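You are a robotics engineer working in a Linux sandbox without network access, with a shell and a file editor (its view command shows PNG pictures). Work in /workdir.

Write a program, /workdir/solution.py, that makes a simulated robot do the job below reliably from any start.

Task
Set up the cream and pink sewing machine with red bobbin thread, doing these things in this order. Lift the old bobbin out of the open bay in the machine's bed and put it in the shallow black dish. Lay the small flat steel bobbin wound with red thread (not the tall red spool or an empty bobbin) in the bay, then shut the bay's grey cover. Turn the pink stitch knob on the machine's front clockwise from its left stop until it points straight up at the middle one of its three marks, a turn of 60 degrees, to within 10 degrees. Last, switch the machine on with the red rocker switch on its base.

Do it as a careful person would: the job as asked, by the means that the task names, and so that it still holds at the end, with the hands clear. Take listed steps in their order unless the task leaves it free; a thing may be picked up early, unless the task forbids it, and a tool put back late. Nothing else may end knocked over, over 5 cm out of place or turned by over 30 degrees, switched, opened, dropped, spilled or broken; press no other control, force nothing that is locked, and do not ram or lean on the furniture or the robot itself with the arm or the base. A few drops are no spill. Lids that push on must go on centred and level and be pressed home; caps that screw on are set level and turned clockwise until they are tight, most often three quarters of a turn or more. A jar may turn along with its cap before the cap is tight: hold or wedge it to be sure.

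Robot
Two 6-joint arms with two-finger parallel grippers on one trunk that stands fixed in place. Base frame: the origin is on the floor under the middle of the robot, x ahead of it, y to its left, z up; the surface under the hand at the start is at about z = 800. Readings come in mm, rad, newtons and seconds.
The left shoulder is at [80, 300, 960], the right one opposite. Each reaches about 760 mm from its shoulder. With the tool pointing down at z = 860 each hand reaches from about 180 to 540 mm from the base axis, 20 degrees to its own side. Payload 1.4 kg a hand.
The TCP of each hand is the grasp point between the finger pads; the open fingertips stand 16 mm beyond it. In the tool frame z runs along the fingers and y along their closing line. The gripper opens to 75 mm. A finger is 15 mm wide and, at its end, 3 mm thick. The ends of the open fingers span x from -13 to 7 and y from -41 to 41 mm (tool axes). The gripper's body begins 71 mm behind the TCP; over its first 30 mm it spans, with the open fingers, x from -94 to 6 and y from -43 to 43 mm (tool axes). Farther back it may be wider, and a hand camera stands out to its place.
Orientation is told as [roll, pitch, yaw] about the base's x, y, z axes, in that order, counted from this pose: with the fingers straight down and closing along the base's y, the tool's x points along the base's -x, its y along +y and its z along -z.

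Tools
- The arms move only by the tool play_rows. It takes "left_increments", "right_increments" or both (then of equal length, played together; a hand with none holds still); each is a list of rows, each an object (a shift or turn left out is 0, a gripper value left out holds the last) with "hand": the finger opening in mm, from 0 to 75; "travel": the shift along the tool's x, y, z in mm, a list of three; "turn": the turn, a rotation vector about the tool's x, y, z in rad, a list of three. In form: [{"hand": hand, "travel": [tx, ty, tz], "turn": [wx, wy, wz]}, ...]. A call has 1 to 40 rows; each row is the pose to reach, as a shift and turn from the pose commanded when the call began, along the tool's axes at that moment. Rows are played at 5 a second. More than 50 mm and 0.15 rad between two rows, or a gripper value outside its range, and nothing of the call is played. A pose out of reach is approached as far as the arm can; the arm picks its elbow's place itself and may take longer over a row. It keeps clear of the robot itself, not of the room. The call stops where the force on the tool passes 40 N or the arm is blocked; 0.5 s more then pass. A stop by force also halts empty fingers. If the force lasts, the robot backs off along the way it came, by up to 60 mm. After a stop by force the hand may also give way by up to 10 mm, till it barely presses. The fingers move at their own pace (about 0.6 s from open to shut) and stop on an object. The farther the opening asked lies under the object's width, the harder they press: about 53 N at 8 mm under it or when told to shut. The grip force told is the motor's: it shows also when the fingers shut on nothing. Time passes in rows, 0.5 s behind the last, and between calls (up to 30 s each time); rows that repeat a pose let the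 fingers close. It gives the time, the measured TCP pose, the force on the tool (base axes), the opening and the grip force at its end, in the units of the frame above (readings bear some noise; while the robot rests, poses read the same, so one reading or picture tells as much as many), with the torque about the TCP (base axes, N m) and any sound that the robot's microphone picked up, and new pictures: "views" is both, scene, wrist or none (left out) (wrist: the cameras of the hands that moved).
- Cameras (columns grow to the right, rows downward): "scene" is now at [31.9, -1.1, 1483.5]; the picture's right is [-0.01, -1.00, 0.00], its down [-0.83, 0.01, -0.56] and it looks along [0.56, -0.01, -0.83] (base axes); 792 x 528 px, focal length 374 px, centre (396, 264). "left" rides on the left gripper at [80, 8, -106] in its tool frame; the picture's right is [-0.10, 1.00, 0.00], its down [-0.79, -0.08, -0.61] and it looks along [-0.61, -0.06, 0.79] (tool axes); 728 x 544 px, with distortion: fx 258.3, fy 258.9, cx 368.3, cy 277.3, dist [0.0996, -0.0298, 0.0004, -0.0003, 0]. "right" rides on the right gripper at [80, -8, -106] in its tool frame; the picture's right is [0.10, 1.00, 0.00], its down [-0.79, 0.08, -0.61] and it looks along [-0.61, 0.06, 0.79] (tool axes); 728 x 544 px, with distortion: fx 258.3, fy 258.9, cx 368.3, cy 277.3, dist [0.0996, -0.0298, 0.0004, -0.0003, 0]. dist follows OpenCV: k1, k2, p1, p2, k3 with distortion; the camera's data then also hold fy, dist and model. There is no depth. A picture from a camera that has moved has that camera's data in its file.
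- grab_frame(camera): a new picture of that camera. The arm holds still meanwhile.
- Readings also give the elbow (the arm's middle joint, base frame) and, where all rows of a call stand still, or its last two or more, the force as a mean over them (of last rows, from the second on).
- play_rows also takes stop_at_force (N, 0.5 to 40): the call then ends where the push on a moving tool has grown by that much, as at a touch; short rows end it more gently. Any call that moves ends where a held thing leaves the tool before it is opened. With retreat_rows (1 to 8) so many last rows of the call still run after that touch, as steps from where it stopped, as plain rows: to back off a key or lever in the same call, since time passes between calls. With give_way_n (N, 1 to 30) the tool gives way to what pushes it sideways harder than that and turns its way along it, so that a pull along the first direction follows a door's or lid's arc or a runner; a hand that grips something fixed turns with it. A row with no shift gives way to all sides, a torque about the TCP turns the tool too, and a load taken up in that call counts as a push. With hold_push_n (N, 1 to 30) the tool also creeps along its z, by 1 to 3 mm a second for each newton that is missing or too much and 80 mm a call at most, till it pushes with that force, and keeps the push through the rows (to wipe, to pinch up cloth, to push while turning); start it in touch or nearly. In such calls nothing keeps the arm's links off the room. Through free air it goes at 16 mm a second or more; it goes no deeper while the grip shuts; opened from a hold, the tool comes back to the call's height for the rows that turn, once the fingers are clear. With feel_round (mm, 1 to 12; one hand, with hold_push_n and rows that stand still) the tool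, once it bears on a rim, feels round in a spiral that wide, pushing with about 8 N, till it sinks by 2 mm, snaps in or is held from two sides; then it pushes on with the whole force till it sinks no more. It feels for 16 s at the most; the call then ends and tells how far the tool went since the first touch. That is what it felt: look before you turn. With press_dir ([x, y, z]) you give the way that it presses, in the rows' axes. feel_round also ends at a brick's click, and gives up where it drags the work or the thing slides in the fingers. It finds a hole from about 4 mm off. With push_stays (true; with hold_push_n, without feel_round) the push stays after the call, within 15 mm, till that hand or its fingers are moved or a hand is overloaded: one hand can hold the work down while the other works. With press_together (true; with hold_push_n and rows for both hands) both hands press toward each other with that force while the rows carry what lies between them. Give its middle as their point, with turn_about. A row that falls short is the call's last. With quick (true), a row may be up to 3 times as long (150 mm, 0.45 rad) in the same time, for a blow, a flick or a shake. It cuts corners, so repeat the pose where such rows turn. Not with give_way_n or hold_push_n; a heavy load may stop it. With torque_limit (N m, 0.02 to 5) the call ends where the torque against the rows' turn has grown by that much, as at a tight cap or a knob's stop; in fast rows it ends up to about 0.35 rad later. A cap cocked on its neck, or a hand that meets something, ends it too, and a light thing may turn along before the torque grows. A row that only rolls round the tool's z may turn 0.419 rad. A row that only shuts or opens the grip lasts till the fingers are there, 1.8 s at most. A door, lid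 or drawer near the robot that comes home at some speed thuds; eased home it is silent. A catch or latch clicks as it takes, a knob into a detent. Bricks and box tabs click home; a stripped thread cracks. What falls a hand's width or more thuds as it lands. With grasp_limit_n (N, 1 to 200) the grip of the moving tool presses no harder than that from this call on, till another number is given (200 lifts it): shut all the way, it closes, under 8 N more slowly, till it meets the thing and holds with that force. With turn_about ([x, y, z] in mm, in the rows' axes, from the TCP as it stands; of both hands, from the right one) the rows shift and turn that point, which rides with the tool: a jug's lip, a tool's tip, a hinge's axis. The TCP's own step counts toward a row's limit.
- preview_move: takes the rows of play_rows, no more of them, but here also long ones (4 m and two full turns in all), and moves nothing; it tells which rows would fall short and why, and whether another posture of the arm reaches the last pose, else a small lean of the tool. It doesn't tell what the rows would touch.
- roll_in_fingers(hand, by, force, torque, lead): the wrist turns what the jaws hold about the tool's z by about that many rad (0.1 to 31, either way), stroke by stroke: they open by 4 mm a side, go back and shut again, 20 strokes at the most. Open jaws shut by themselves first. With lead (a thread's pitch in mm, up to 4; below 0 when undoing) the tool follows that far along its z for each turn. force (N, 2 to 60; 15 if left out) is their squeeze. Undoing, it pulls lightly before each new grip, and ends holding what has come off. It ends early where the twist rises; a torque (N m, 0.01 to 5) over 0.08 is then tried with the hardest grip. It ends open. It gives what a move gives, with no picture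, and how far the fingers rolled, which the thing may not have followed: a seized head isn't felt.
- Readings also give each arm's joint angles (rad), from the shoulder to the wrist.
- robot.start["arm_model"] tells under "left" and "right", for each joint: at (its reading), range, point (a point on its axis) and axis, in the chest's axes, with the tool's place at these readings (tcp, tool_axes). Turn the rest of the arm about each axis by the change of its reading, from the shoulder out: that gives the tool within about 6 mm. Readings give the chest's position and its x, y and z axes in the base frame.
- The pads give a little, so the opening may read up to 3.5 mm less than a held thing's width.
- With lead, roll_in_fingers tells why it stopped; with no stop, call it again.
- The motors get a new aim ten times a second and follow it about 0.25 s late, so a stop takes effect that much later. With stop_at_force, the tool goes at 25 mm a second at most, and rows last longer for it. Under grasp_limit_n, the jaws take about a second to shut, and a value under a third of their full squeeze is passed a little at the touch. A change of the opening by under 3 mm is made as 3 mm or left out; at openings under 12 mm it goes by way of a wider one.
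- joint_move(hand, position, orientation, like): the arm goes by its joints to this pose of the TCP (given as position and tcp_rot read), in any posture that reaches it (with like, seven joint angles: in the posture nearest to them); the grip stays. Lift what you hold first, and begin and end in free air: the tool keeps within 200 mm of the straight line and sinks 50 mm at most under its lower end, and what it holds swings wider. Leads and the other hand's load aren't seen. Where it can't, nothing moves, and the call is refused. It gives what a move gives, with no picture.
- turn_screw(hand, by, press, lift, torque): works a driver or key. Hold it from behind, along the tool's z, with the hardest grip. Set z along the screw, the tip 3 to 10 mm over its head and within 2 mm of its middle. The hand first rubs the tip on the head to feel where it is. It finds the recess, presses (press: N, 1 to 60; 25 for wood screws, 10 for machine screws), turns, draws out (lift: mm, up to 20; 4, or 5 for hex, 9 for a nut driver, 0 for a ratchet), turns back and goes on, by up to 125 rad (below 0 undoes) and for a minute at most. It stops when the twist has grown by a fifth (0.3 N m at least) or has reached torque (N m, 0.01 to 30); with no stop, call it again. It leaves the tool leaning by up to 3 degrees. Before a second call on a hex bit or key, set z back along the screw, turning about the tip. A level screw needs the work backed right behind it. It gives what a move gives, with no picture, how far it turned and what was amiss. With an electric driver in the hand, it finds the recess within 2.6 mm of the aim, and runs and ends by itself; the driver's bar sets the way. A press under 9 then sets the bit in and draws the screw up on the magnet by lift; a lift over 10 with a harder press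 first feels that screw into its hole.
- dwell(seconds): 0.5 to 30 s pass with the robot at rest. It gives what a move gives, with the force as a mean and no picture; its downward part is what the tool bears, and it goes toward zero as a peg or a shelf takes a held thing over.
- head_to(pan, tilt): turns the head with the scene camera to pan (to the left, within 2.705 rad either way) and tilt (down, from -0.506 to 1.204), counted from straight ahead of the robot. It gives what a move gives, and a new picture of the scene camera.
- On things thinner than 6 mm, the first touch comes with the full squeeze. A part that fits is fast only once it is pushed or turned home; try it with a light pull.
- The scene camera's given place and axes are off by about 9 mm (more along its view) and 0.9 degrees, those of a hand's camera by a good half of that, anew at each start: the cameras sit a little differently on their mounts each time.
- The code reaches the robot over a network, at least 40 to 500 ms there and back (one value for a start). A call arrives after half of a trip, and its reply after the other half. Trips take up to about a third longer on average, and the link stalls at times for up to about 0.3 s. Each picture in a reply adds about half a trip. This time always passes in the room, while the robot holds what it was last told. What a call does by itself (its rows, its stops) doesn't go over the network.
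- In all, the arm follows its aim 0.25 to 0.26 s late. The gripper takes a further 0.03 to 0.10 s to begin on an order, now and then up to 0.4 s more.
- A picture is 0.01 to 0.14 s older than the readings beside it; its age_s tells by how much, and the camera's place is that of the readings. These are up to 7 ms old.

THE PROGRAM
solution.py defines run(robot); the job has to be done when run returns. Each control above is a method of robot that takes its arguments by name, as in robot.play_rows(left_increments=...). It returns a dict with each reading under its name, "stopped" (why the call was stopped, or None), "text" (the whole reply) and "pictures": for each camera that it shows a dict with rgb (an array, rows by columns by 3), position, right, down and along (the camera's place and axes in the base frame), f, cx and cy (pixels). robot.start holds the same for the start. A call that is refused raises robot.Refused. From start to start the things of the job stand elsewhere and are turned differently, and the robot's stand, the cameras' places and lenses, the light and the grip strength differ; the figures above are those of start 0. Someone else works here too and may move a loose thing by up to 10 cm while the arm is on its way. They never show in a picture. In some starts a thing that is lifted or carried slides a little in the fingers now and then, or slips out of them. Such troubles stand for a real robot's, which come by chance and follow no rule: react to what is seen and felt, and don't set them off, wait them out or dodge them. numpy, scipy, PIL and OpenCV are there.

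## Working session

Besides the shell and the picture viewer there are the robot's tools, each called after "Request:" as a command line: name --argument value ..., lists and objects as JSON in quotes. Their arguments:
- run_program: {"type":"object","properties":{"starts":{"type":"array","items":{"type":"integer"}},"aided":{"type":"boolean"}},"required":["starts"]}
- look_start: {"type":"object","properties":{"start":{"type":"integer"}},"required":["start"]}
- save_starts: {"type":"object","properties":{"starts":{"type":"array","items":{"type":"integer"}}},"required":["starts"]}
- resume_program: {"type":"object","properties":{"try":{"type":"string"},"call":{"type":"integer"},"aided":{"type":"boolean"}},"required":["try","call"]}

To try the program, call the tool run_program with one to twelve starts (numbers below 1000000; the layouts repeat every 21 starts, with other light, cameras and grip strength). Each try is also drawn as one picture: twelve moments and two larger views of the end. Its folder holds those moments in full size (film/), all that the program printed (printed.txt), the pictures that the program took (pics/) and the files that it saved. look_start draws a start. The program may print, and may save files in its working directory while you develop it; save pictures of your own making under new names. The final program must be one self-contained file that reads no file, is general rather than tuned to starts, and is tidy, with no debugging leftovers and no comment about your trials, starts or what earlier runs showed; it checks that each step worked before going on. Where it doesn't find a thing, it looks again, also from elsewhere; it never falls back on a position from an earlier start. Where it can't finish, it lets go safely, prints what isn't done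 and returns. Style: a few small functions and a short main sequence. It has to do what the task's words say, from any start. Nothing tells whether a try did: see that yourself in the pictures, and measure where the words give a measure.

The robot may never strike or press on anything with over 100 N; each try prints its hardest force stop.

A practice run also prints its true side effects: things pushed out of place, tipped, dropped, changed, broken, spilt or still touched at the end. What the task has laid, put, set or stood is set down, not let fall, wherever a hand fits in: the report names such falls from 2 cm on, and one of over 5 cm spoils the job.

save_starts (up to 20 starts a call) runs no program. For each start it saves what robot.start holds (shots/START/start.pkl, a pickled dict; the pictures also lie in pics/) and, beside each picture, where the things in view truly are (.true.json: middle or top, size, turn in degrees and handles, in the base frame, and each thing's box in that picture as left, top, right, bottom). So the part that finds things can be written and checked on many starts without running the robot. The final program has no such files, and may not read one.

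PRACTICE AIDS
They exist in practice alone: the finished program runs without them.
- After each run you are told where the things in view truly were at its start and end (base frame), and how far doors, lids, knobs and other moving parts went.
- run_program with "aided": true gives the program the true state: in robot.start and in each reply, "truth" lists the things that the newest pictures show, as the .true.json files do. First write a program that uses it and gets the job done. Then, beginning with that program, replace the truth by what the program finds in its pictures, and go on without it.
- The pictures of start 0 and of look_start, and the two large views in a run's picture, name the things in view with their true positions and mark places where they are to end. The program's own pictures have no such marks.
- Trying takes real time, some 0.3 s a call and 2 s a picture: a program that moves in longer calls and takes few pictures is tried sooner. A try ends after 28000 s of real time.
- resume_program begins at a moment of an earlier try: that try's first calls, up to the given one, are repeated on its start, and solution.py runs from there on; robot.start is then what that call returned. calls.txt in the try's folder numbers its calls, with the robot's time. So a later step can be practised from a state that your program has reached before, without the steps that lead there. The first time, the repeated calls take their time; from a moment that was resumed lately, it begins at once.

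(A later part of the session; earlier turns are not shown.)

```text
truly, parts that move: bobbin cover turns from 0 (shut) to 100 (open) degrees: 100 at the start, -0 to 100 on the way, -0 at the end; stitch dial turns from 0 (shut) to 120 (open) degrees: 0 at the start, 0 to 59.8 on the way, 59.8 at the end; sewing machine power switch turns from -12 (shut) to 12 (open) degrees: -12 at the start, -12 to 12 on the way, 12 at the end; sewing bench upper left drawer slides from 0 (shut) to 328 (open) mm: 0 at the start, 0 to 0 on the way, 0 at the end; sewing bench upper far left drawer slides from 0 (shut) to 328 (open) mm: 0 at the start, 0 to 0 on the way, 0 at the end; presser foot lever turns from 0 (shut) to 50 (open) degrees: 0.2 at the start, 0.2 to 0.8 on the way, 0.8 at the end; sewing machine sew key slides from 0 (shut) to 3 (open) mm: -0 at the start, -0 to -0 on the way, -0 at the end; sewing machine needle bar slides from 0 (shut) to 12 (open) mm: -0 at the start, -0 to -0 on the way, -0 at the end

start 113: the program ran to its end; ended at 246 s after 173 calls; force stops 0; side effects: none; picture: runs/021_start113/film.png
truly, at the start (base frame, mm): fitted bobbin middle [590.0, 190.0, 849.0], turned 90.0 degrees; coin dish top [390.0, 20.0, 804.0], turned 90.0 degrees; red bobbin middle [361.0, 221.0, 806.0], turned 114.0 degrees; bobbin bay top [590.0, 190.0, 843.0], turned -90.0 degrees; bobbin cover middle [619.0, 190.0, 896.0], turned to 100.0 degrees (shut 0.0, open 100.0); stitch dial middle [613.0, 40.0, 990.0], turned to 0.0 degrees (shut 0.0, open 120.0); sewing machine power switch middle [562.0, 10.0, 829.0], turned to -12.0 degrees (shut -12.0, open 12.0); pin cushion middle [391.0, -351.0, 819.0]; worn knee panel middle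 [402.0, 353.0, 801.0], its own corners [[461.0, 271.0, 801.0], [481.0, 408.0, 801.0], [346.0, 432.0, 801.0], [326.0, 296.0, 801.0]], 100% lying open; empty bobbin middle [565.0, -250.0, 806.0], turned -90.0 degrees; stock ribbon reel middle [495.0, -450.0, 812.0], turned -90.0 degrees; empty bobbin middle [565.0, -210.0, 806.0], turned -90.0 degrees; sewing bench upper left drawer middle [465.0, -255.0, 689.0], slid to 0.0 (shut 0.0, open 328.0); sewing bench upper far left drawer middle [465.0, 335.0, 689.0], slid to 0.0 (shut 0.0, open 328.0); denim pocket middle [411.0, 532.0, 801.0], its own corners [[485.0, 474.0, 801.0], [468.0, 601.0, 801.0], [340.0, 589.0, 801.0], [358.0, 462.0, 801.0]], 100% lying open; sewing machine sew key middle [627.0, 292.0, 990.0], slid to -0.0 (shut 0.0, open 3.0)
truly, at the end (base frame, mm): fitted bobbin middle [390.0, 19.0, 810.0], turned 89.0 degrees; coin dish top [390.0, 20.0, 804.0], turned 90.0 degrees; bobbin bay top [590.0, 190.0, 843.0], turned -90.0 degrees; bobbin cover middle [578.0, 190.0, 863.0], turned to -0.0 degrees (shut 0.0, open 100.0); stitch dial middle [613.0, 40.0, 990.0], turned to 59.1 degrees (shut 0.0, open 120.0); sewing machine power switch middle [562.0, 10.0, 831.0], turned to 12.0 degrees (shut -12.0, open 12.0); denim pocket middle [411.0, 532.0, 801.0], its own corners [[485.0, 474.0, 801.0], [468.0, 601.0, 801.0], [340.0, 589.0, 801.0], [358.0, 462.0, 801.0]], 100% lying open; worn knee panel middle [402.0, 353.0, 801.0], its own corners [[461.0, 271.0, 801.0], [481.0, 408.0, 801.0], [346.0, 432.0, 801.0], [326.0, 296.0, 801.0]], 100% lying open; red thread spool middle [555.0, -90.0, 827.0], turned -90.0 degrees; coin dish middle [390.0, 20.0, 807.0], turned 90.0 degrees; empty bobbin middle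 [565.0, -210.0, 806.0], turned -90.0 degrees; pin cushion middle [391.0, -351.0, 819.0]; presser foot lever middle [622.0, 342.0, 999.0], turned to 0.8 degrees (shut 0.0, open 50.0); empty bobbin middle [565.0, -250.0, 806.0], turned -90.0 degrees; sewing machine sew key middle [627.0, 292.0, 990.0], slid to -0.0 (shut 0.0, open 3.0); sewing bench upper far left drawer middle [465.0, 335.0, 689.0], slid to 0.0 (shut 0.0, open 328.0)
truly, parts that move: bobbin cover turns from 0 (shut) to 100 (open) degrees: 100 at the start, -0 to 100 on the way, -0 at the end; stitch dial turns from 0 (shut) to 120 (open) degrees: 0 at the start, 0 to 59.1 on the way, 59.1 at the end; sewing machine power switch turns from -12 (shut) to 12 (open) degrees: -12 at the start, -12 to 12 on the way, 12 at the end; sewing bench upper left drawer slides from 0 (shut) to 328 (open) mm: 0 at the start, 0 to 0 on the way, 0 at the end; sewing bench upper far left drawer slides from 0 (shut) to 328 (open) mm: 0 at the start, 0 to 0 on the way, 0 at the end; sewing machine sew key slides from 0 (shut) to 3 (open) mm: -0 at the start, -0 to -0 on the way, -0 at the end; presser foot lever turns from 0 (shut) to 50 (open) degrees: 0.2 at the start, 0.2 to 0.8 on the way, 0.8 at the end; presser foot slides from -1 (shut) to 19 (open) mm: 0.1 at the start, 0.1 to 0.2 on the way, 0.2 at the end

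start 114: the program ran to its end; ended at 375 s after 221 calls; force stops 0; side effects: none; picture: runs/021_start114/film.png
truly, at the start (base frame, mm): fitted bobbin middle [540.0, 40.0, 849.0], turned 90.0 degrees; coin dish top [340.0, -130.0, 804.0], turned 90.0 degrees; red bobbin middle [416.0, 10.0, 806.0], turned -99.0 degrees; bobbin bay top [540.0, 40.0, 843.0], turned -90.0 degrees; bobbin cover middle [569.0, 40.0, 896.0], turned to 100.0 degrees (shut 0.0, open 100.0); stitch dial middle [563.0, -110.0, 990.0], turned to 0.0 degrees (shut 0.0, open 120.0); sewing machine power switch middle [512.0, -140.0, 829.0], turned to -12.0 degrees (shut -12.0, open 12.0); denim pocket middle [361.0, 382.0, 801.0], its own corners [[435.0, 324.0, 801.0], [418.0, 451.0, 801.0], [290.0, 439.0, 801.0], [308.0, 312.0, 801.0]], 100% lying open; worn knee panel middle [352.0, 203.0, 801.0], its own corners [[411.0, 121.0, 801.0], [431.0, 258.0, 801.0], [296.0, 282.0, 801.0], [276.0, 146.0, 801.0]], 100% lying open; red thread spool middle [505.0, -240.0, 827.0], turned -90.0 degrees; empty bobbin middle [515.0, -360.0, 806.0], turned -90.0 degrees; coin dish middle [340.0, -130.0, 807.0], turned 90.0 degrees; pin cushion middle [341.0, -501.0, 819.0]; sewing bench upper left drawer middle [415.0, -405.0, 689.0], slid to 0.0 (shut 0.0, open 328.0); sewing bench upper far left drawer middle [415.0, 185.0, 689.0], slid to 0.0 (shut 0.0, open 328.0); presser foot lever middle [572.0, 192.0, 1000.0], turned to 0.2 degrees (shut 0.0, open 50.0)
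truly, at the end (base frame, mm): fitted bobbin middle [340.0, -127.0, 810.0], turned 90.0 degrees; coin dish top [340.0, -130.0, 804.0], turned 90.0 degrees; bobbin bay top [540.0, 40.0, 843.0], turned -90.0 degrees; bobbin cover middle [528.0, 40.0, 863.0], turned to -0.0 degrees (shut 0.0, open 100.0); stitch dial middle [563.0, -110.0, 990.0], turned to 60.5 degrees (shut 0.0, open 120.0); sewing machine power switch middle [512.0, -140.0, 831.0], turned to 12.0 degrees (shut -12.0, open 12.0); worn knee panel middle [352.0, 203.0, 801.0], its own corners [[411.0, 121.0, 801.0], [431.0, 258.0, 801.0], [296.0, 282.0, 801.0], [276.0, 146.0, 801.0]], 100% lying open; denim pocket middle [361.0, 382.0, 801.0], its own corners [[435.0, 324.0, 801.0], [418.0, 451.0, 801.0], [290.0, 439.0, 801.0], [308.0, 312.0, 801.0]], 100% lying open; red thread spool middle [505.0, -240.0, 827.0], turned -90.0 degrees; coin dish middle [340.0, -130.0, 807.0], turned 90.0 degrees; empty bobbin middle [515.0, -360.0, 806.0], turned -90.0 degrees; presser foot lever middle [572.0, 192.0, 999.0], turned to 0.9 degrees (shut 0.0, open 50.0); pin cushion middle [341.0, -501.0, 819.0]; empty bobbin middle [515.0, -400.0, 806.0], turned -90.0 degrees; sewing machine sew key middle [577.0, 142.0, 990.0], slid to -0.0 (shut 0.0, open 3.0); sewing bench upper far left drawer middle [415.0, 185.0, 689.0], slid to 0.0 (shut 0.0, open 328.0)
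truly, parts that move: bobbin cover turns from 0 (shut) to 100 (open) degrees: 100 at the start, -0 to 100 on the way, -0 at the end; stitch dial turns from 0 (shut) to 120 (open) degrees: 0 at the start, 0 to 60.5 on the way, 60.5 at the end; sewing machine power switch turns from -12 (shut) to 12 (open) degrees: -12 at the start, -12 to 12 on the way, 12 at the end; sewing bench upper left drawer slides from 0 (shut) to 328 (open) mm: 0 at the start, 0 to 0 on the way, 0 at the end; sewing bench upper far left drawer slides from 0 (shut) to 328 (open) mm: 0 at the start, 0 to 0 on the way, 0 at the end; presser foot lever turns from 0 (shut) to 50 (open) degrees: 0.2 at the start, 0.2 to 0.9 on the way, 0.9 at the end; sewing machine sew key slides from 0 (shut) to 3 (open) mm: -0 at the start, -0 to -0 on the way, -0 at the end; sewing machine needle bar slides from 0 (shut) to 12 (open) mm: -0 at the start, -0 to -0 on the way, -0 at the end
Trying again: the cover is not shut

start 115: the program ran to its end; ended at 285 s after 176 calls; force stops 0; side effects: none; picture: runs/021_start115/film.png
truly, at the start (base frame, mm): fitted bobbin middle [540.0, 40.0, 849.0], turned 90.0 degrees; coin dish top [340.0, -130.0, 804.0], turned 90.0 degrees; red bobbin middle [445.0, 80.0, 806.0], turned -41.0 degrees; bobbin bay top [540.0, 40.0, 843.0], turned -90.0 degrees; bobbin cover middle [569.0, 40.0, 896.0], turned to 100.0 degrees (shut 0.0, open 100.0); stitch dial middle [563.0, -110.0, 990.0], turned to 0.0 degrees (shut 0.0, open 120.0); sewing machine power switch middle [512.0, -140.0, 829.0], turned to -12.0 degrees (shut -12.0, open 12.0); denim pocket middle [361.0, 382.0, 801.0], its own corners [[435.0, 324.0, 801.0], [418.0, 451.0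, 801.0], [290.0, 439.0, 801.0], [308.0, 312.0, 801.0]], 100% lying open; red thread spool middle [505.0, -240.0, 827.0], turned -90.0 degrees; worn knee panel middle [352.0, 203.0, 801.0], its own corners [[411.0, 121.0, 801.0], [431.0, 258.0, 801.0], [296.0, 282.0, 801.0], [276.0, 146.0, 801.0]], 100% lying open; empty bobbin middle [515.0, -360.0, 806.0], turned -90.0 degrees; coin dish middle [340.0, -130.0, 807.0], turned 90.0 degrees; pin cushion middle [341.0, -501.0, 819.0]; sewing bench upper left drawer middle [415.0, -405.0, 689.0], slid to 0.0 (shut 0.0, open 328.0); sewing bench upper far left drawer middle [415.0, 185.0, 689.0], slid to 0.0 (shut 0.0, open 328.0); presser foot lever middle [572.0, 192.0, 1000.0], turned to 0.2 degrees (shut 0.0, open 50.0)
truly, at the end (base frame, mm): fitted bobbin middle [341.0, -130.0, 810.0], turned 89.0 degrees; coin dish top [340.0, -132.0, 804.0], turned 90.0 degrees; bobbin bay top [540.0, 40.0, 843.0], turned -90.0 degrees; bobbin cover middle [528.0, 40.0, 863.0], turned to -0.0 degrees (shut 0.0, open 100.0); stitch dial middle [563.0, -110.0, 990.0], turned to 58.9 degrees (shut 0.0, open 120.0); sewing machine power switch middle [512.0, -140.0, 831.0], turned to 12.0 degrees (shut -12.0, open 12.0); worn knee panel middle [352.0, 203.0, 801.0], its own corners [[411.0, 121.0, 801.0], [431.0, 258.0, 801.0], [296.0, 282.0, 801.0], [276.0, 146.0, 801.0]], 100% lying open; denim pocket middle [361.0, 382.0, 801.0], its own corners [[435.0, 324.0, 801.0], [418.0, 451.0, 801.0], [290.0, 439.0, 801.0], [308.0, 312.0, 801.0]], 100% lying open; red thread spool middle [505.0, -240.0, 827.0], turned -90.0 degrees; coin dish middle [340.0, -132.0, 807.0], turned 90.0 degrees; empty bobbin middle [515.0, -360.0, 806.0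], turned -90.0 degrees; presser foot lever middle [572.0, 192.0, 999.0], turned to 0.9 degrees (shut 0.0, open 50.0); pin cushion middle [341.0, -501.0, 819.0]; empty bobbin middle [515.0, -400.0, 806.0], turned -90.0 degrees; sewing machine sew key middle [577.0, 142.0, 990.0], slid to -0.0 (shut 0.0, open 3.0); sewing bench upper far left drawer middle [415.0, 185.0, 689.0], slid to 0.0 (shut 0.0, open 328.0)
truly, parts that move: bobbin cover turns from 0 (shut) to 100 (open) degrees: 100 at the start, 0 to 100 on the way, -0 at the end; stitch dial turns from 0 (shut) to 120 (open) degrees: 0 at the start, 0 to 58.9 on the way, 58.9 at the end; sewing machine power switch turns from -12 (shut) to 12 (open) degrees: -12 at the start, -12 to 12 on the way, 12 at the end; sewing bench upper left drawer slides from 0 (shut) to 328 (open) mm: 0 at the start, 0 to 0 on the way, 0 at the end; sewing bench upper far left drawer slides from 0 (shut) to 328 (open) mm: 0 at the start, 0 to 0 on the way, 0 at the end; presser foot lever turns from 0 (shut) to 50 (open) degrees: 0.2 at the start, 0.2 to 0.9 on the way, 0.9 at the end; sewing machine sew key slides from 0 (shut) to 3 (open) mm: -0 at the start, -0 to -0 on the way, -0 at the end; sewing machine needle bar slides from 0 (shut) to 12 (open) mm: -0 at the start, -0 to -0 on the way, -0 at the end

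start 116: the program ran to its end; ended at 257 s after 177 calls; force stops 0; side effects: none; picture: runs/021_start116/film.png
truly, at the start (base frame, mm): fitted bobbin middle [540.0, -10.0, 849.0], turned 90.0 degrees; coin dish top [340.0, -180.0, 804.0], turned 90.0 degrees; red bobbin middle [336.0, -11.0, 806.0], turned 117.0 degrees; bobbin bay top [540.0, -10.0, 843.0], turned -90.0 degrees; bobbin cover middle [569.0, -10.0, 896.0], turned to 100.0 degrees (shut 0.0, open 100.0); stitch dial middle [563.0, -160.0, 990.0], turned to 0.0 degrees (shut 0.0, open 120.0); sewing machine power switch middle [512.0, -190.0, 829.0], turned to -12.0 degrees (shut -12.0, open 12.0); denim pocket middle [361.0, 332.0, 801.0], its own corners [[435.0, 274.0, 801.0], [418.0, 401.0, 801.0], [290.0, 389.0, 801.0], [308.0, 262.0, 801.0]], 100% lying open; red thread spool middle [505.0, -290.0, 827.0], turned -90.0 degrees; coin dish middle [340.0, -180.0, 807.0], turned 90.0 degrees; worn knee panel middle [352.0, 153.0, 801.0], its own corners [[411.0, 71.0, 801.0], [431.0, 208.0, 801.0], [296.0, 232.0, 801.0], [276.0, 96.0, 801.0]], 100% lying open; empty bobbin middle [515.0, -450.0, 806.0], turned -90.0 degrees; skirt hem panel middle [621.0, 331.0, 800.0], its own corners [[744.0, 275.0, 801.0], [738.0, 394.0, 801.0], [502.0, 383.0, 801.0], [507.0, 264.0, 801.0]], 100% lying open; sewing bench upper left drawer middle [415.0, -455.0, 689.0], slid to 0.0 (shut 0.0, open 328.0); sewing bench upper far left drawer middle [415.0, 135.0, 689.0], slid to 0.0 (shut 0.0, open 328.0); presser foot lever middle [572.0, 142.0, 1000.0], turned to 0.2 degrees (shut 0.0, open 50.0)
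truly, at the end (base frame, mm): fitted bobbin middle [334.0, -177.0, 810.0], turned 68.0 degrees; coin dish top [340.0, -180.0, 804.0], turned 90.0 degrees; bobbin bay top [540.0, -10.0, 843.0], turned -90.0 degrees; bobbin cover middle [528.0, -10.0, 863.0], turned to -0.0 degrees (shut 0.0, open 100.0); stitch dial middle [563.0, -160.0, 990.0], turned to 60.0 degrees (shut 0.0, open 120.0); sewing machine power switch middle [512.0, -190.0, 831.0], turned to 12.0 degrees (shut -12.0, open 12.0); worn knee panel middle [352.0, 153.0, 801.0], its own corners [[411.0, 71.0, 801.0], [431.0, 208.0, 801.0], [296.0, 232.0, 801.0], [276.0, 96.0, 801.0]], 100% lying open; denim pocket middle [361.0, 332.0, 801.0], its own corners [[435.0, 274.0, 801.0], [418.0, 401.0, 801.0], [290.0, 389.0, 801.0], [308.0, 262.0, 801.0]], 100% lying open; coin dish middle [340.0, -180.0, 807.0], turned 90.0 degrees; red thread spool middle [505.0, -290.0, 827.0], turned -90.0 degrees; empty bobbin middle [515.0, -410.0, 806.0], turned -90.0 degrees; presser foot lever middle [572.0, 142.0, 999.0], turned to 0.8 degrees (shut 0.0, open 50.0); pin cushion middle [341.0, -551.0, 819.0]; empty bobbin middle [515.0, -450.0, 806.0], turned -90.0 degrees; sewing machine sew key middle [577.0, 92.0, 990.0], slid to -0.0 (shut 0.0, open 3.0); sewing bench upper left drawer middle [415.0, -455.0, 689.0], slid to 0.0 (shut 0.0, open 328.0)
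truly, parts that move: bobbin cover turns from 0 (shut) to 100 (open) degrees: 100 at the start, -0 to 100 on the way, -0 at the end; stitch dial turns from 0 (shut) to 120 (open) degrees: 0 at the start, 0 to 60 on the way, 60 at the end; sewing machine power switch turns from -12 (shut) to 12 (open) degrees: -12 at the start, -12 to 12 on the way, 12 at the end; sewing bench upper left drawer slides from 0 (shut) to 328 (open) mm: 0 at the start, 0 to 0 on the way, 0 at the end; sewing bench upper far left drawer slides from 0 (shut) to 328 (open) mm: 0 at the start, 0 to 0 on the way, 0 at the end; presser foot lever turns from 0 (shut) to 50 (open) degrees: 0.2 at the start, 0.2 to 0.8 on the way, 0.8 at the end; sewing machine sew key slides from 0 (shut) to 3 (open) mm: -0 at the start, -0 to -0 on the way, -0 at the end; sewing machine needle bar slides from 0 (shut) to 12 (open) mm: -0 at the start, -0 to -0 on the way, -0 at the end

start 117: the program ran to its end; ended at 281 s after 175 calls; force stops 0; side effects: none; picture: runs/021_start117/film.png
truly, at the start (base frame, mm): fitted bobbin middle [540.0, 40.0, 849.0], turned 90.0 degrees; coin dish top [340.0, -130.0, 804.0], turned 90.0 degrees; red bobbin middle [455.0, 34.0, 806.0], turned 117.0 degrees; bobbin bay top [540.0, 40.0, 843.0], turned -90.0 degrees; bobbin cover middle [569.0, 40.0, 896.0], turned to 100.0 degrees (shut 0.0, open 100.0); stitch dial middle [563.0, -110.0, 990.0], turned to 0.0 degrees (shut 0.0, open 120.0); sewing machine power switch middle [512.0, -140.0, 829.0], turned to -12.0 degrees (shut -12.0, open 12.0); denim pocket middle [361.0, 382.0, 801.0], its own corners [[435.0, 324.0, 801.0], [418.0, 451.0, 801.0], [290.0, 439.0, 801.0], [308.0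, 312.0, 801.0]], 100% lying open; red thread spool middle [505.0, -240.0, 827.0], turned -90.0 degrees; worn knee panel middle [352.0, 203.0, 801.0], its own corners [[411.0, 121.0, 801.0], [431.0, 258.0, 801.0], [296.0, 282.0, 801.0], [276.0, 146.0, 801.0]], 100% lying open; empty bobbin middle [515.0, -360.0, 806.0], turned -90.0 degrees; coin dish middle [340.0, -130.0, 807.0], turned 90.0 degrees; pin cushion middle [341.0, -501.0, 819.0]; sewing bench upper left drawer middle [415.0, -405.0, 689.0], slid to 0.0 (shut 0.0, open 328.0); sewing bench upper far left drawer middle [415.0, 185.0, 689.0], slid to 0.0 (shut 0.0, open 328.0); presser foot lever middle [572.0, 192.0, 1000.0], turned to 0.2 degrees (shut 0.0, open 50.0)
truly, at the end (base frame, mm): fitted bobbin middle [339.0, -131.0, 810.0], turned 89.0 degrees; coin dish top [340.0, -130.0, 804.0], turned 90.0 degrees; bobbin bay top [540.0, 40.0, 843.0], turned -90.0 degrees; bobbin cover middle [528.0, 40.0, 863.0], turned to -0.0 degrees (shut 0.0, open 100.0); stitch dial middle [563.0, -110.0, 990.0], turned to 60.2 degrees (shut 0.0, open 120.0); sewing machine power switch middle [512.0, -140.0, 831.0], turned to 12.0 degrees (shut -12.0, open 12.0); denim pocket middle [361.0, 382.0, 801.0], its own corners [[435.0, 324.0, 801.0], [418.0, 451.0, 801.0], [290.0, 439.0, 801.0], [308.0, 312.0, 801.0]], 100% lying open; worn knee panel middle [352.0, 203.0, 801.0], its own corners [[411.0, 121.0, 801.0], [431.0, 258.0, 801.0], [296.0, 282.0, 801.0], [276.0, 146.0, 801.0]], 100% lying open; red thread spool middle [505.0, -240.0, 827.0], turned -90.0 degrees; coin dish middle [340.0, -130.0, 807.0], turned 90.0 degrees; empty bobbin middle [515.0, -360.0, 806.0], turned -90.0 degrees; presser foot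 lever middle [572.0, 192.0, 999.0], turned to 0.8 degrees (shut 0.0, open 50.0); pin cushion middle [341.0, -501.0, 819.0]; empty bobbin middle [515.0, -400.0, 806.0], turned -90.0 degrees; sewing machine sew key middle [577.0, 142.0, 990.0], slid to -0.0 (shut 0.0, open 3.0); sewing bench upper far left drawer middle [415.0, 185.0, 689.0], slid to 0.0 (shut 0.0, open 328.0)
truly, parts that move: bobbin cover turns from 0 (shut) to 100 (open) degrees: 100 at the start, -0 to 100 on the way, -0 at the end; stitch dial turns from 0 (shut) to 120 (open) degrees: 0 at the start, 0 to 60.2 on the way, 60.2 at the end; sewing machine power switch turns from -12 (shut) to 12 (open) degrees: -12 at the start, -12 to 12 on the way, 12 at the end; sewing bench upper left drawer slides from 0 (shut) to 328 (open) mm: 0 at the start, 0 to 0 on the way, 0 at the end; sewing bench upper far left drawer slides from 0 (shut) to 328 (open) mm: 0 at the start, 0 to 0 on the way, 0 at the end; presser foot lever turns from 0 (shut) to 50 (open) degrees: 0.2 at the start, 0.2 to 0.8 on the way, 0.8 at the end; sewing machine sew key slides from 0 (shut) to 3 (open) mm: -0 at the start, -0 to -0 on the way, -0 at the end; sewing machine needle bar slides from 0 (shut) to 12 (open) mm: -0 at the start, -0 to -0 on the way, -0 at the end

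start 118: the program ran to its end; ended at 310 s after 182 calls; force stops 0; side effects: none; picture: runs/021_start118/film.png
truly, at the start (base frame, mm): fitted bobbin middle [590.0, 40.0, 849.0], turned 90.0 degrees; coin dish top [390.0, -130.0, 804.0], turned 90.0 degrees; red bobbin middle [509.0, -37.0, 806.0], turned 25.0 degrees; bobbin bay top [590.0, 40.0, 843.0], turned -90.0 degrees; bobbin cover middle [619.0, 40.0, 896.0], turned to 100.0 degrees (shut 0.0, open 100.0); stitch dial middle [613.0, -110.0, 990.0], turned to 0.0 degrees (shut 0.0, open 120.0); sewing machine power switch middle [562.0, -140.0, 829.0], turned to -12.0 degrees (shut -12.0, open 12.0); denim pocket middle [411.0, 382.0, 801.0], its own corners [[485.0, 324.0, 801.0], [468.0, 451.0, 801.0], [340.0, 439.0, 801.0], [358.0, 312.0, 801.0]], 100% lying open; worn knee panel middle [402.0, 203.0, 801.0], its own corners [[461.0, 121.0, 801.0], [481.0, 258.0, 801.0], [346.0, 282.0, 801.0], [326.0, 146.0, 801.0]], 100% lying open; red thread spool middle [555.0, -240.0, 827.0], turned -90.0 degrees; coin dish middle [390.0, -130.0, 807.0], turned 90.0 degrees; empty bobbin middle [565.0, -360.0, 806.0], turned -90.0 degrees; pin cushion middle [391.0, -501.0, 819.0]; sewing bench upper left drawer middle [465.0, -405.0, 689.0], slid to 0.0 (shut 0.0, open 328.0); sewing bench upper far left drawer middle [465.0, 185.0, 689.0], slid to 0.0 (shut 0.0, open 328.0); presser foot lever middle [622.0, 192.0, 1000.0], turned to 0.2 degrees (shut 0.0, open 50.0)
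truly, at the end (base frame, mm): fitted bobbin middle [393.0, -131.0, 810.0], turned 90.0 degrees; coin dish top [390.0, -130.0, 804.0], turned 90.0 degrees; bobbin bay top [590.0, 40.0, 843.0], turned -90.0 degrees; bobbin cover middle [578.0, 40.0, 863.0], turned to -0.0 degrees (shut 0.0, open 100.0); stitch dial middle [613.0, -110.0, 990.0], turned to 59.5 degrees (shut 0.0, open 120.0); sewing machine power switch middle [562.0, -140.0, 831.0], turned to 12.0 degrees (shut -12.0, open 12.0); worn knee panel middle [402.0, 203.0, 801.0], its own corners [[461.0, 121.0, 801.0], [481.0, 258.0, 801.0], [346.0, 282.0, 801.0], [326.0, 146.0, 801.0]], 100% lying open; denim pocket middle [411.0, 382.0, 801.0], its own corners [[485.0, 324.0, 801.0], [468.0, 451.0, 801.0], [340.0, 439.0, 801.0], [358.0, 312.0, 801.0]], 100% lying open; red thread spool middle [555.0, -240.0, 827.0], turned -90.0 degrees; coin dish middle [390.0, -130.0, 807.0], turned 90.0 degrees; empty bobbin middle [565.0, -360.0, 806.0], turned -90.0 degrees; presser foot lever middle [622.0, 192.0, 999.0], turned to 0.8 degrees (shut 0.0, open 50.0); pin cushion middle [391.0, -501.0, 819.0]; empty bobbin middle [565.0, -400.0, 806.0], turned -90.0 degrees; sewing machine sew key middle [627.0, 142.0, 990.0], slid to -0.0 (shut 0.0, open 3.0); sewing bench upper far left drawer middle [465.0, 185.0, 689.0], slid to 0.0 (shut 0.0, open 328.0)
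truly, parts that move: bobbin cover turns from 0 (shut) to 100 (open) degrees: 100 at the start, -0 to 100 on the way, -0 at the end; stitch dial turns from 0 (shut) to 120 (open) degrees: 0 at the start, 0 to 59.5 on the way, 59.5 at the end; sewing machine power switch turns from -12 (shut) to 12 (open) degrees: -12 at the start, -12 to 12 on the way, 12 at the end; sewing bench upper left drawer slides from 0 (shut) to 328 (open) mm: 0 at the start, 0 to 0 on the way, 0 at the end; sewing bench upper far left drawer slides from 0 (shut) to 328 (open) mm: 0 at the start, 0 to 0 on the way, 0 at the end; presser foot lever turns from 0 (shut) to 50 (open) degrees: 0.2 at the start, 0.2 to 0.8 on the way, 0.8 at the end; sewing machine sew key slides from 0 (shut) to 3 (open) mm: -0 at the start, -0 to -0 on the way, -0 at the end; sewing machine needle bar slides from 0 (shut) to 12 (open) mm: -0 at the start, -0 to -0 on the way, -0 at the end

start 119: the program ran to its end; ended at 251 s after 183 calls; force stops 0; side effects: none; picture: runs/021_start119/film.png
truly, at the start (base frame, mm): fitted bobbin middle [540.0, -10.0, 849.0], turned 90.0 degrees; coin dish top [340.0, -180.0, 804.0], turned 90.0 degrees; red bobbin middle [315.0, 56.0, 806.0], turned -91.0 degrees; bobbin bay top [540.0, -10.0, 843.0], turned -90.0 degrees; bobbin cover middle [569.0, -10.0, 896.0], turned to 100.0 degrees (shut 0.0, open 100.0); stitch dial middle [563.0, -160.0, 990.0], turned to 0.0 degrees (shut 0.0, open 120.0); sewing machine power switch middle [512.0, -190.0, 829.0], turned to -12.0 degrees (shut -12.0, open 12.0); denim pocket middle [361.0, 332.0, 801.0], its own corners [[435.0, 274.0, 801.0], [418.0, 401.0, 801.0], [290.0, 389.0, 801.0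], [308.0, 262.0, 801.0]], 100% lying open; red thread spool middle [505.0, -290.0, 827.0], turned -90.0 degrees; coin dish middle [340.0, -180.0, 807.0], turned 90.0 degrees; worn knee panel middle [352.0, 153.0, 801.0], its own corners [[411.0, 71.0, 801.0], [431.0, 208.0, 801.0], [296.0, 232.0, 801.0], [276.0, 96.0, 801.0]], 100% lying open; empty bobbin middle [515.0, -450.0, 806.0], turned -90.0 degrees; skirt hem panel middle [621.0, 331.0, 800.0], its own corners [[744.0, 275.0, 801.0], [738.0, 394.0, 801.0], [502.0, 383.0, 801.0], [507.0, 264.0, 801.0]], 100% lying open; sewing bench upper left drawer middle [415.0, -455.0, 689.0], slid to 0.0 (shut 0.0, open 328.0); sewing bench upper far left drawer middle [415.0, 135.0, 689.0], slid to 0.0 (shut 0.0, open 328.0); pin cushion middle [341.0, -551.0, 819.0]
truly, at the end (base frame, mm): fitted bobbin middle [340.0, -182.0, 810.0], turned 70.0 degrees; coin dish top [340.0, -180.0, 804.0], turned 90.0 degrees; bobbin bay top [540.0, -10.0, 843.0], turned -90.0 degrees; bobbin cover middle [528.0, -10.0, 863.0], turned to -0.0 degrees (shut 0.0, open 100.0); stitch dial middle [563.0, -160.0, 990.0], turned to 60.3 degrees (shut 0.0, open 120.0); sewing machine power switch middle [512.0, -190.0, 831.0], turned to 12.0 degrees (shut -12.0, open 12.0); worn knee panel middle [352.0, 153.0, 801.0], its own corners [[411.0, 71.0, 801.0], [431.0, 208.0, 801.0], [296.0, 232.0, 801.0], [276.0, 96.0, 801.0]], 100% lying open; denim pocket middle [361.0, 332.0, 801.0], its own corners [[435.0, 274.0, 801.0], [418.0, 401.0, 801.0], [290.0, 389.0, 801.0], [308.0, 262.0, 801.0]], 100% lying open; red thread spool middle [505.0, -290.0, 827.0], turned -90.0 degrees; coin dish middle [340.0, -180.0, 807.0], turned 90.0 degrees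; empty bobbin middle [515.0, -410.0, 806.0], turned -90.0 degrees; pin cushion middle [341.0, -551.0, 819.0]; presser foot lever middle [572.0, 142.0, 999.0], turned to 0.8 degrees (shut 0.0, open 50.0); empty bobbin middle [515.0, -450.0, 806.0], turned -90.0 degrees; sewing machine sew key middle [577.0, 92.0, 990.0], slid to -0.0 (shut 0.0, open 3.0); sewing bench upper left drawer middle [415.0, -455.0, 689.0], slid to 0.0 (shut 0.0, open 328.0)
truly, parts that move: bobbin cover turns from 0 (shut) to 100 (open) degrees: 100 at the start, -0 to 100 on the way, -0 at the end; stitch dial turns from 0 (shut) to 120 (open) degrees: 0 at the start, 0 to 60.3 on the way, 60.3 at the end; sewing machine power switch turns from -12 (shut) to 12 (open) degrees: -12 at the start, -12 to 12 on the way, 12 at the end; sewing bench upper left drawer slides from 0 (shut) to 328 (open) mm: 0 at the start, 0 to 0 on the way, 0 at the end; sewing bench upper far left drawer slides from 0 (shut) to 328 (open) mm: 0 at the start, 0 to 0 on the way, 0 at the end; presser foot lever turns from 0 (shut) to 50 (open) degrees: 0.2 at the start, 0.2 to 0.8 on the way, 0.8 at the end; sewing machine sew key slides from 0 (shut) to 3 (open) mm: -0 at the start, -0 to -0 on the way, -0 at the end; sewing machine needle bar slides from 0 (shut) to 12 (open) mm: -0 at the start, -0 to -0 on the way, -0 at the end

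start 120: the program ran to its end; ended at 305 s after 179 calls; force stops 0; side effects: none; picture: runs/021_start120/film.png
truly, at the start (base frame, mm): fitted bobbin middle [590.0, 90.0, 849.0], turned 90.0 degrees; coin dish top [390.0, -80.0, 804.0], turned 90.0 degrees; red bobbin middle [534.0, 118.0, 806.0], turned -21.0 degrees; bobbin bay top [590.0, 90.0, 843.0], turned -90.0 degrees; bobbin cover middle [619.0, 90.0, 896.0], turned to 100.0 degrees (shut 0.0, open 100.0); stitch dial middle [613.0, -60.0, 990.0], turned to 0.0 degrees (shut 0.0, open 120.0); sewing machine power switch middle [562.0, -90.0, 829.0], turned to -12.0 degrees (shut -12.0, open 12.0); worn knee panel middle [402.0, 253.0, 801.0], its own corners [[461.0, 171.0, 801.0], [481.0, 308.0, 801.0], [346.0, 332.0, 801.0], [326.0, 196.0, 801.0]], 100% lying open; denim pocket middle [411.0, 432.0, 801.0], its own corners [[485.0, 374.0, 801.0], [468.0, 501.0, 801.0], [340.0, 489.0, 801.0], [358.0, 362.0, 801.0]], 100% lying open; pin cushion middle [391.0, -451.0, 819.0]; empty bobbin middle [565.0, -310.0, 806.0], turned -90.0 degrees; empty bobbin middle [565.0, -350.0, 806.0], turned -90.0 degrees; red thread spool middle [555.0, -190.0, 827.0], turned -90.0 degrees; sewing bench upper left drawer middle [465.0, -355.0, 689.0], slid to 0.0 (shut 0.0, open 328.0); sewing bench upper far left drawer middle [465.0, 235.0, 689.0], slid to 0.0 (shut 0.0, open 328.0); coin dish middle [390.0, -80.0, 807.0], turned 90.0 degrees
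truly, at the end (base frame, mm): fitted bobbin middle [389.0, -81.0, 810.0], turned 89.0 degrees; coin dish top [390.0, -80.0, 804.0], turned 90.0 degrees; bobbin bay top [590.0, 90.0, 843.0], turned -90.0 degrees; bobbin cover middle [578.0, 90.0, 863.0], turned to -0.0 degrees (shut 0.0, open 100.0); stitch dial middle [613.0, -60.0, 990.0], turned to 59.1 degrees (shut 0.0, open 120.0); sewing machine power switch middle [562.0, -90.0, 831.0], turned to 12.0 degrees (shut -12.0, open 12.0); worn knee panel middle [402.0, 253.0, 801.0], its own corners [[461.0, 171.0, 801.0], [481.0, 308.0, 801.0], [346.0, 332.0, 801.0], [326.0, 196.0, 801.0]], 100% lying open; denim pocket middle [411.0, 432.0, 801.0], its own corners [[485.0, 374.0, 801.0], [468.0, 501.0, 801.0], [340.0, 489.0, 801.0], [358.0, 362.0, 801.0]], 100% lying open; red thread spool middle [555.0, -190.0, 827.0], turned -90.0 degrees; coin dish middle [390.0, -80.0, 807.0], turned 90.0 degrees; empty bobbin middle [565.0, -310.0, 806.0], turned -90.0 degrees; presser foot lever middle [622.0, 242.0, 999.0], turned to 0.8 degrees (shut 0.0, open 50.0); pin cushion middle [391.0, -451.0, 819.0]; empty bobbin middle [565.0, -350.0, 806.0], turned -90.0 degrees; sewing machine sew key middle [627.0, 192.0, 990.0], slid to -0.0 (shut 0.0, open 3.0); sewing bench upper far left drawer middle [465.0, 235.0, 689.0], slid to 0.0 (shut 0.0, open 328.0)
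truly, parts that move: bobbin cover turns from 0 (shut) to 100 (open) degrees: 100 at the start, -0 to 100 on the way, -0 at the end; stitch dial turns from 0 (shut) to 120 (open) degrees: 0 at the start, 0 to 59.1 on the way, 59.1 at the end; sewing machine power switch turns from -12 (shut) to 12 (open) degrees: -12 at the start, -12 to 12 on the way, 12 at the end; sewing bench upper left drawer slides from 0 (shut) to 328 (open) mm: 0 at the start, 0 to 0 on the way, 0 at the end; sewing bench upper far left drawer slides from 0 (shut) to 328 (open) mm: 0 at the start, 0 to 0 on the way, 0 at the end; presser foot lever turns from 0 (shut) to 50 (open) degrees: 0.2 at the start, 0.2 to 0.8 on the way, 0.8 at the end; sewing machine sew key slides from 0 (shut) to 3 (open) mm: -0 at the start, -0 to -0 on the way, -0 at the end; sewing machine needle bar slides from 0 (shut) to 12 (open) mm: -0 at the start, -0 to -0 on the way, -0 at the end

start 123: the program ran to its end; ended at 258 s after 178 calls; force stops 0; side effects: none; picture: runs/021_start123/film.png
truly, at the start (base frame, mm): fitted bobbin middle [540.0, 40.0, 849.0], turned 90.0 degrees; coin dish top [340.0, -130.0, 804.0], turned 90.0 degrees; red bobbin middle [405.0, 99.0, 806.0], turned 6.0 degrees; bobbin bay top [540.0, 40.0, 843.0], turned -90.0 degrees; bobbin cover middle [569.0, 40.0, 896.0], turned to 100.0 degrees (shut 0.0, open 100.0); stitch dial middle [563.0, -110.0, 990.0], turned to 0.0 degrees (shut 0.0, open 120.0); sewing machine power switch middle [512.0, -140.0, 829.0], turned to -12.0 degrees (shut -12.0, open 12.0); denim pocket middle [361.0, 382.0, 801.0], its own corners [[435.0, 324.0, 801.0], [418.0, 451.0, 801.0], [290.0, 439.0, 801.0], [308.0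, 312.0, 801.0]], 100% lying open; worn knee panel middle [352.0, 203.0, 801.0], its own corners [[411.0, 121.0, 801.0], [431.0, 258.0, 801.0], [296.0, 282.0, 801.0], [276.0, 146.0, 801.0]], 100% lying open; red thread spool middle [505.0, -240.0, 827.0], turned -90.0 degrees; empty bobbin middle [515.0, -360.0, 806.0], turned -90.0 degrees; coin dish middle [340.0, -130.0, 807.0], turned 90.0 degrees; pin cushion middle [341.0, -501.0, 819.0]; sewing bench upper left drawer middle [415.0, -405.0, 689.0], slid to 0.0 (shut 0.0, open 328.0); sewing bench upper far left drawer middle [415.0, 185.0, 689.0], slid to 0.0 (shut 0.0, open 328.0); presser foot lever middle [572.0, 192.0, 1000.0], turned to 0.2 degrees (shut 0.0, open 50.0)
truly, at the end (base frame, mm): fitted bobbin middle [336.0, -130.0, 810.0], turned 90.0 degrees; coin dish top [340.0, -130.0, 804.0], turned 90.0 degrees; bobbin bay top [540.0, 40.0, 843.0], turned -90.0 degrees; bobbin cover middle [528.0, 40.0, 863.0], turned to -0.0 degrees (shut 0.0, open 100.0); stitch dial middle [563.0, -110.0, 990.0], turned to 58.4 degrees (shut 0.0, open 120.0); sewing machine power switch middle [512.0, -140.0, 831.0], turned to 12.0 degrees (shut -12.0, open 12.0); worn knee panel middle [352.0, 203.0, 801.0], its own corners [[411.0, 122.0, 801.0], [431.0, 258.0, 801.0], [296.0, 282.0, 801.0], [276.0, 146.0, 801.0]], 100% lying open; denim pocket middle [361.0, 382.0, 801.0], its own corners [[435.0, 324.0, 801.0], [418.0, 451.0, 801.0], [290.0, 439.0, 801.0], [308.0, 312.0, 801.0]], 100% lying open; red thread spool middle [505.0, -240.0, 827.0], turned -90.0 degrees; coin dish middle [340.0, -130.0, 807.0], turned 90.0 degrees; empty bobbin middle [515.0, -360.0, 806.0], turned -90.0 degrees; presser foot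 lever middle [572.0, 192.0, 999.0], turned to 0.8 degrees (shut 0.0, open 50.0); pin cushion middle [341.0, -501.0, 819.0]; empty bobbin middle [515.0, -400.0, 806.0], turned -90.0 degrees; sewing machine sew key middle [577.0, 142.0, 990.0], slid to -0.0 (shut 0.0, open 3.0); sewing bench upper left drawer middle [415.0, -405.0, 689.0], slid to 0.0 (shut 0.0, open 328.0)
truly, parts that move: bobbin cover turns from 0 (shut) to 100 (open) degrees: 100 at the start, -0 to 100 on the way, -0 at the end; stitch dial turns from 0 (shut) to 120 (open) degrees: 0 at the start, 0 to 58.4 on the way, 58.4 at the end; sewing machine power switch turns from -12 (shut) to 12 (open) degrees: -12 at the start, -12 to 12 on the way, 12 at the end; sewing bench upper left drawer slides from 0 (shut) to 328 (open) mm: 0 at the start, 0 to 0 on the way, 0 at the end; sewing bench upper far left drawer slides from 0 (shut) to 328 (open) mm: 0 at the start, 0 to 0 on the way, 0 at the end; presser foot lever turns from 0 (shut) to 50 (open) degrees: 0.2 at the start, 0.2 to 0.8 on the way, 0.8 at the end; sewing machine sew key slides from 0 (shut) to 3 (open) mm: -0 at the start, -0 to -0 on the way, -0 at the end; sewing machine needle bar slides from 0 (shut) to 12 (open) mm: -0 at the start, -0 to -0 on the way, -0 at the end
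```

```bash
cd /workdir && md5sum solution.py && wc -l solution.py && cat dev/baym.py && python dev/baym.py 021 && ls runs | tail -30
```

```text
9bdd1b7d1391e5be2d612dca9cd8dd17  solution.py
845 solution.py
import sys,glob,cv2,numpy as np
T=[]
for d in sorted(glob.glob('/workdir/runs/'+sys.argv[1]+'*')):
    P=sorted(glob.glob(d+'/pics/*_left.png'),key=lambda p:int(p.split('/')[-1].split('_')[0]))
    row=[]
    for p,box in ((P[-8],(250,60,490,300)),(P[-5],(280,30,460,210))):
        im=cv2.imread(p)[box[1]:box[3],box[0]:box[2]]
        row.append(cv2.resize(cv2.rotate(im,cv2.ROTATE_180),(240,240),interpolation=cv2.INTER_CUBIC))
    t=np.vstack(row); cv2.putText(t,d.split('start')[-1],(4,18),0,.6,(0,255,255),2); T.append(t)
n=5 if len(T)<=10 else 6
T+= [T[0]*0]*(-len(T)%n)
cv2.imwrite('/workdir/dev/bay_'+sys.argv[1]+'.png',np.vstack([np.hstack(T[i:i+n]) for i in range(0,len(T),n)]))
018_start47
018_start48
019_start66
019_start67
019_start68
019_start69
019_start70
019_start72
020_start100
020_start101
020_start102
020_start103
020_start104
020_start105
020_start106
020_start107
020_start108
020_start109
021_start110
021_start111
021_start112
021_start113
021_start114
021_start115
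021_start116
021_start117
021_start118
021_start119
021_start120
021_start123
```

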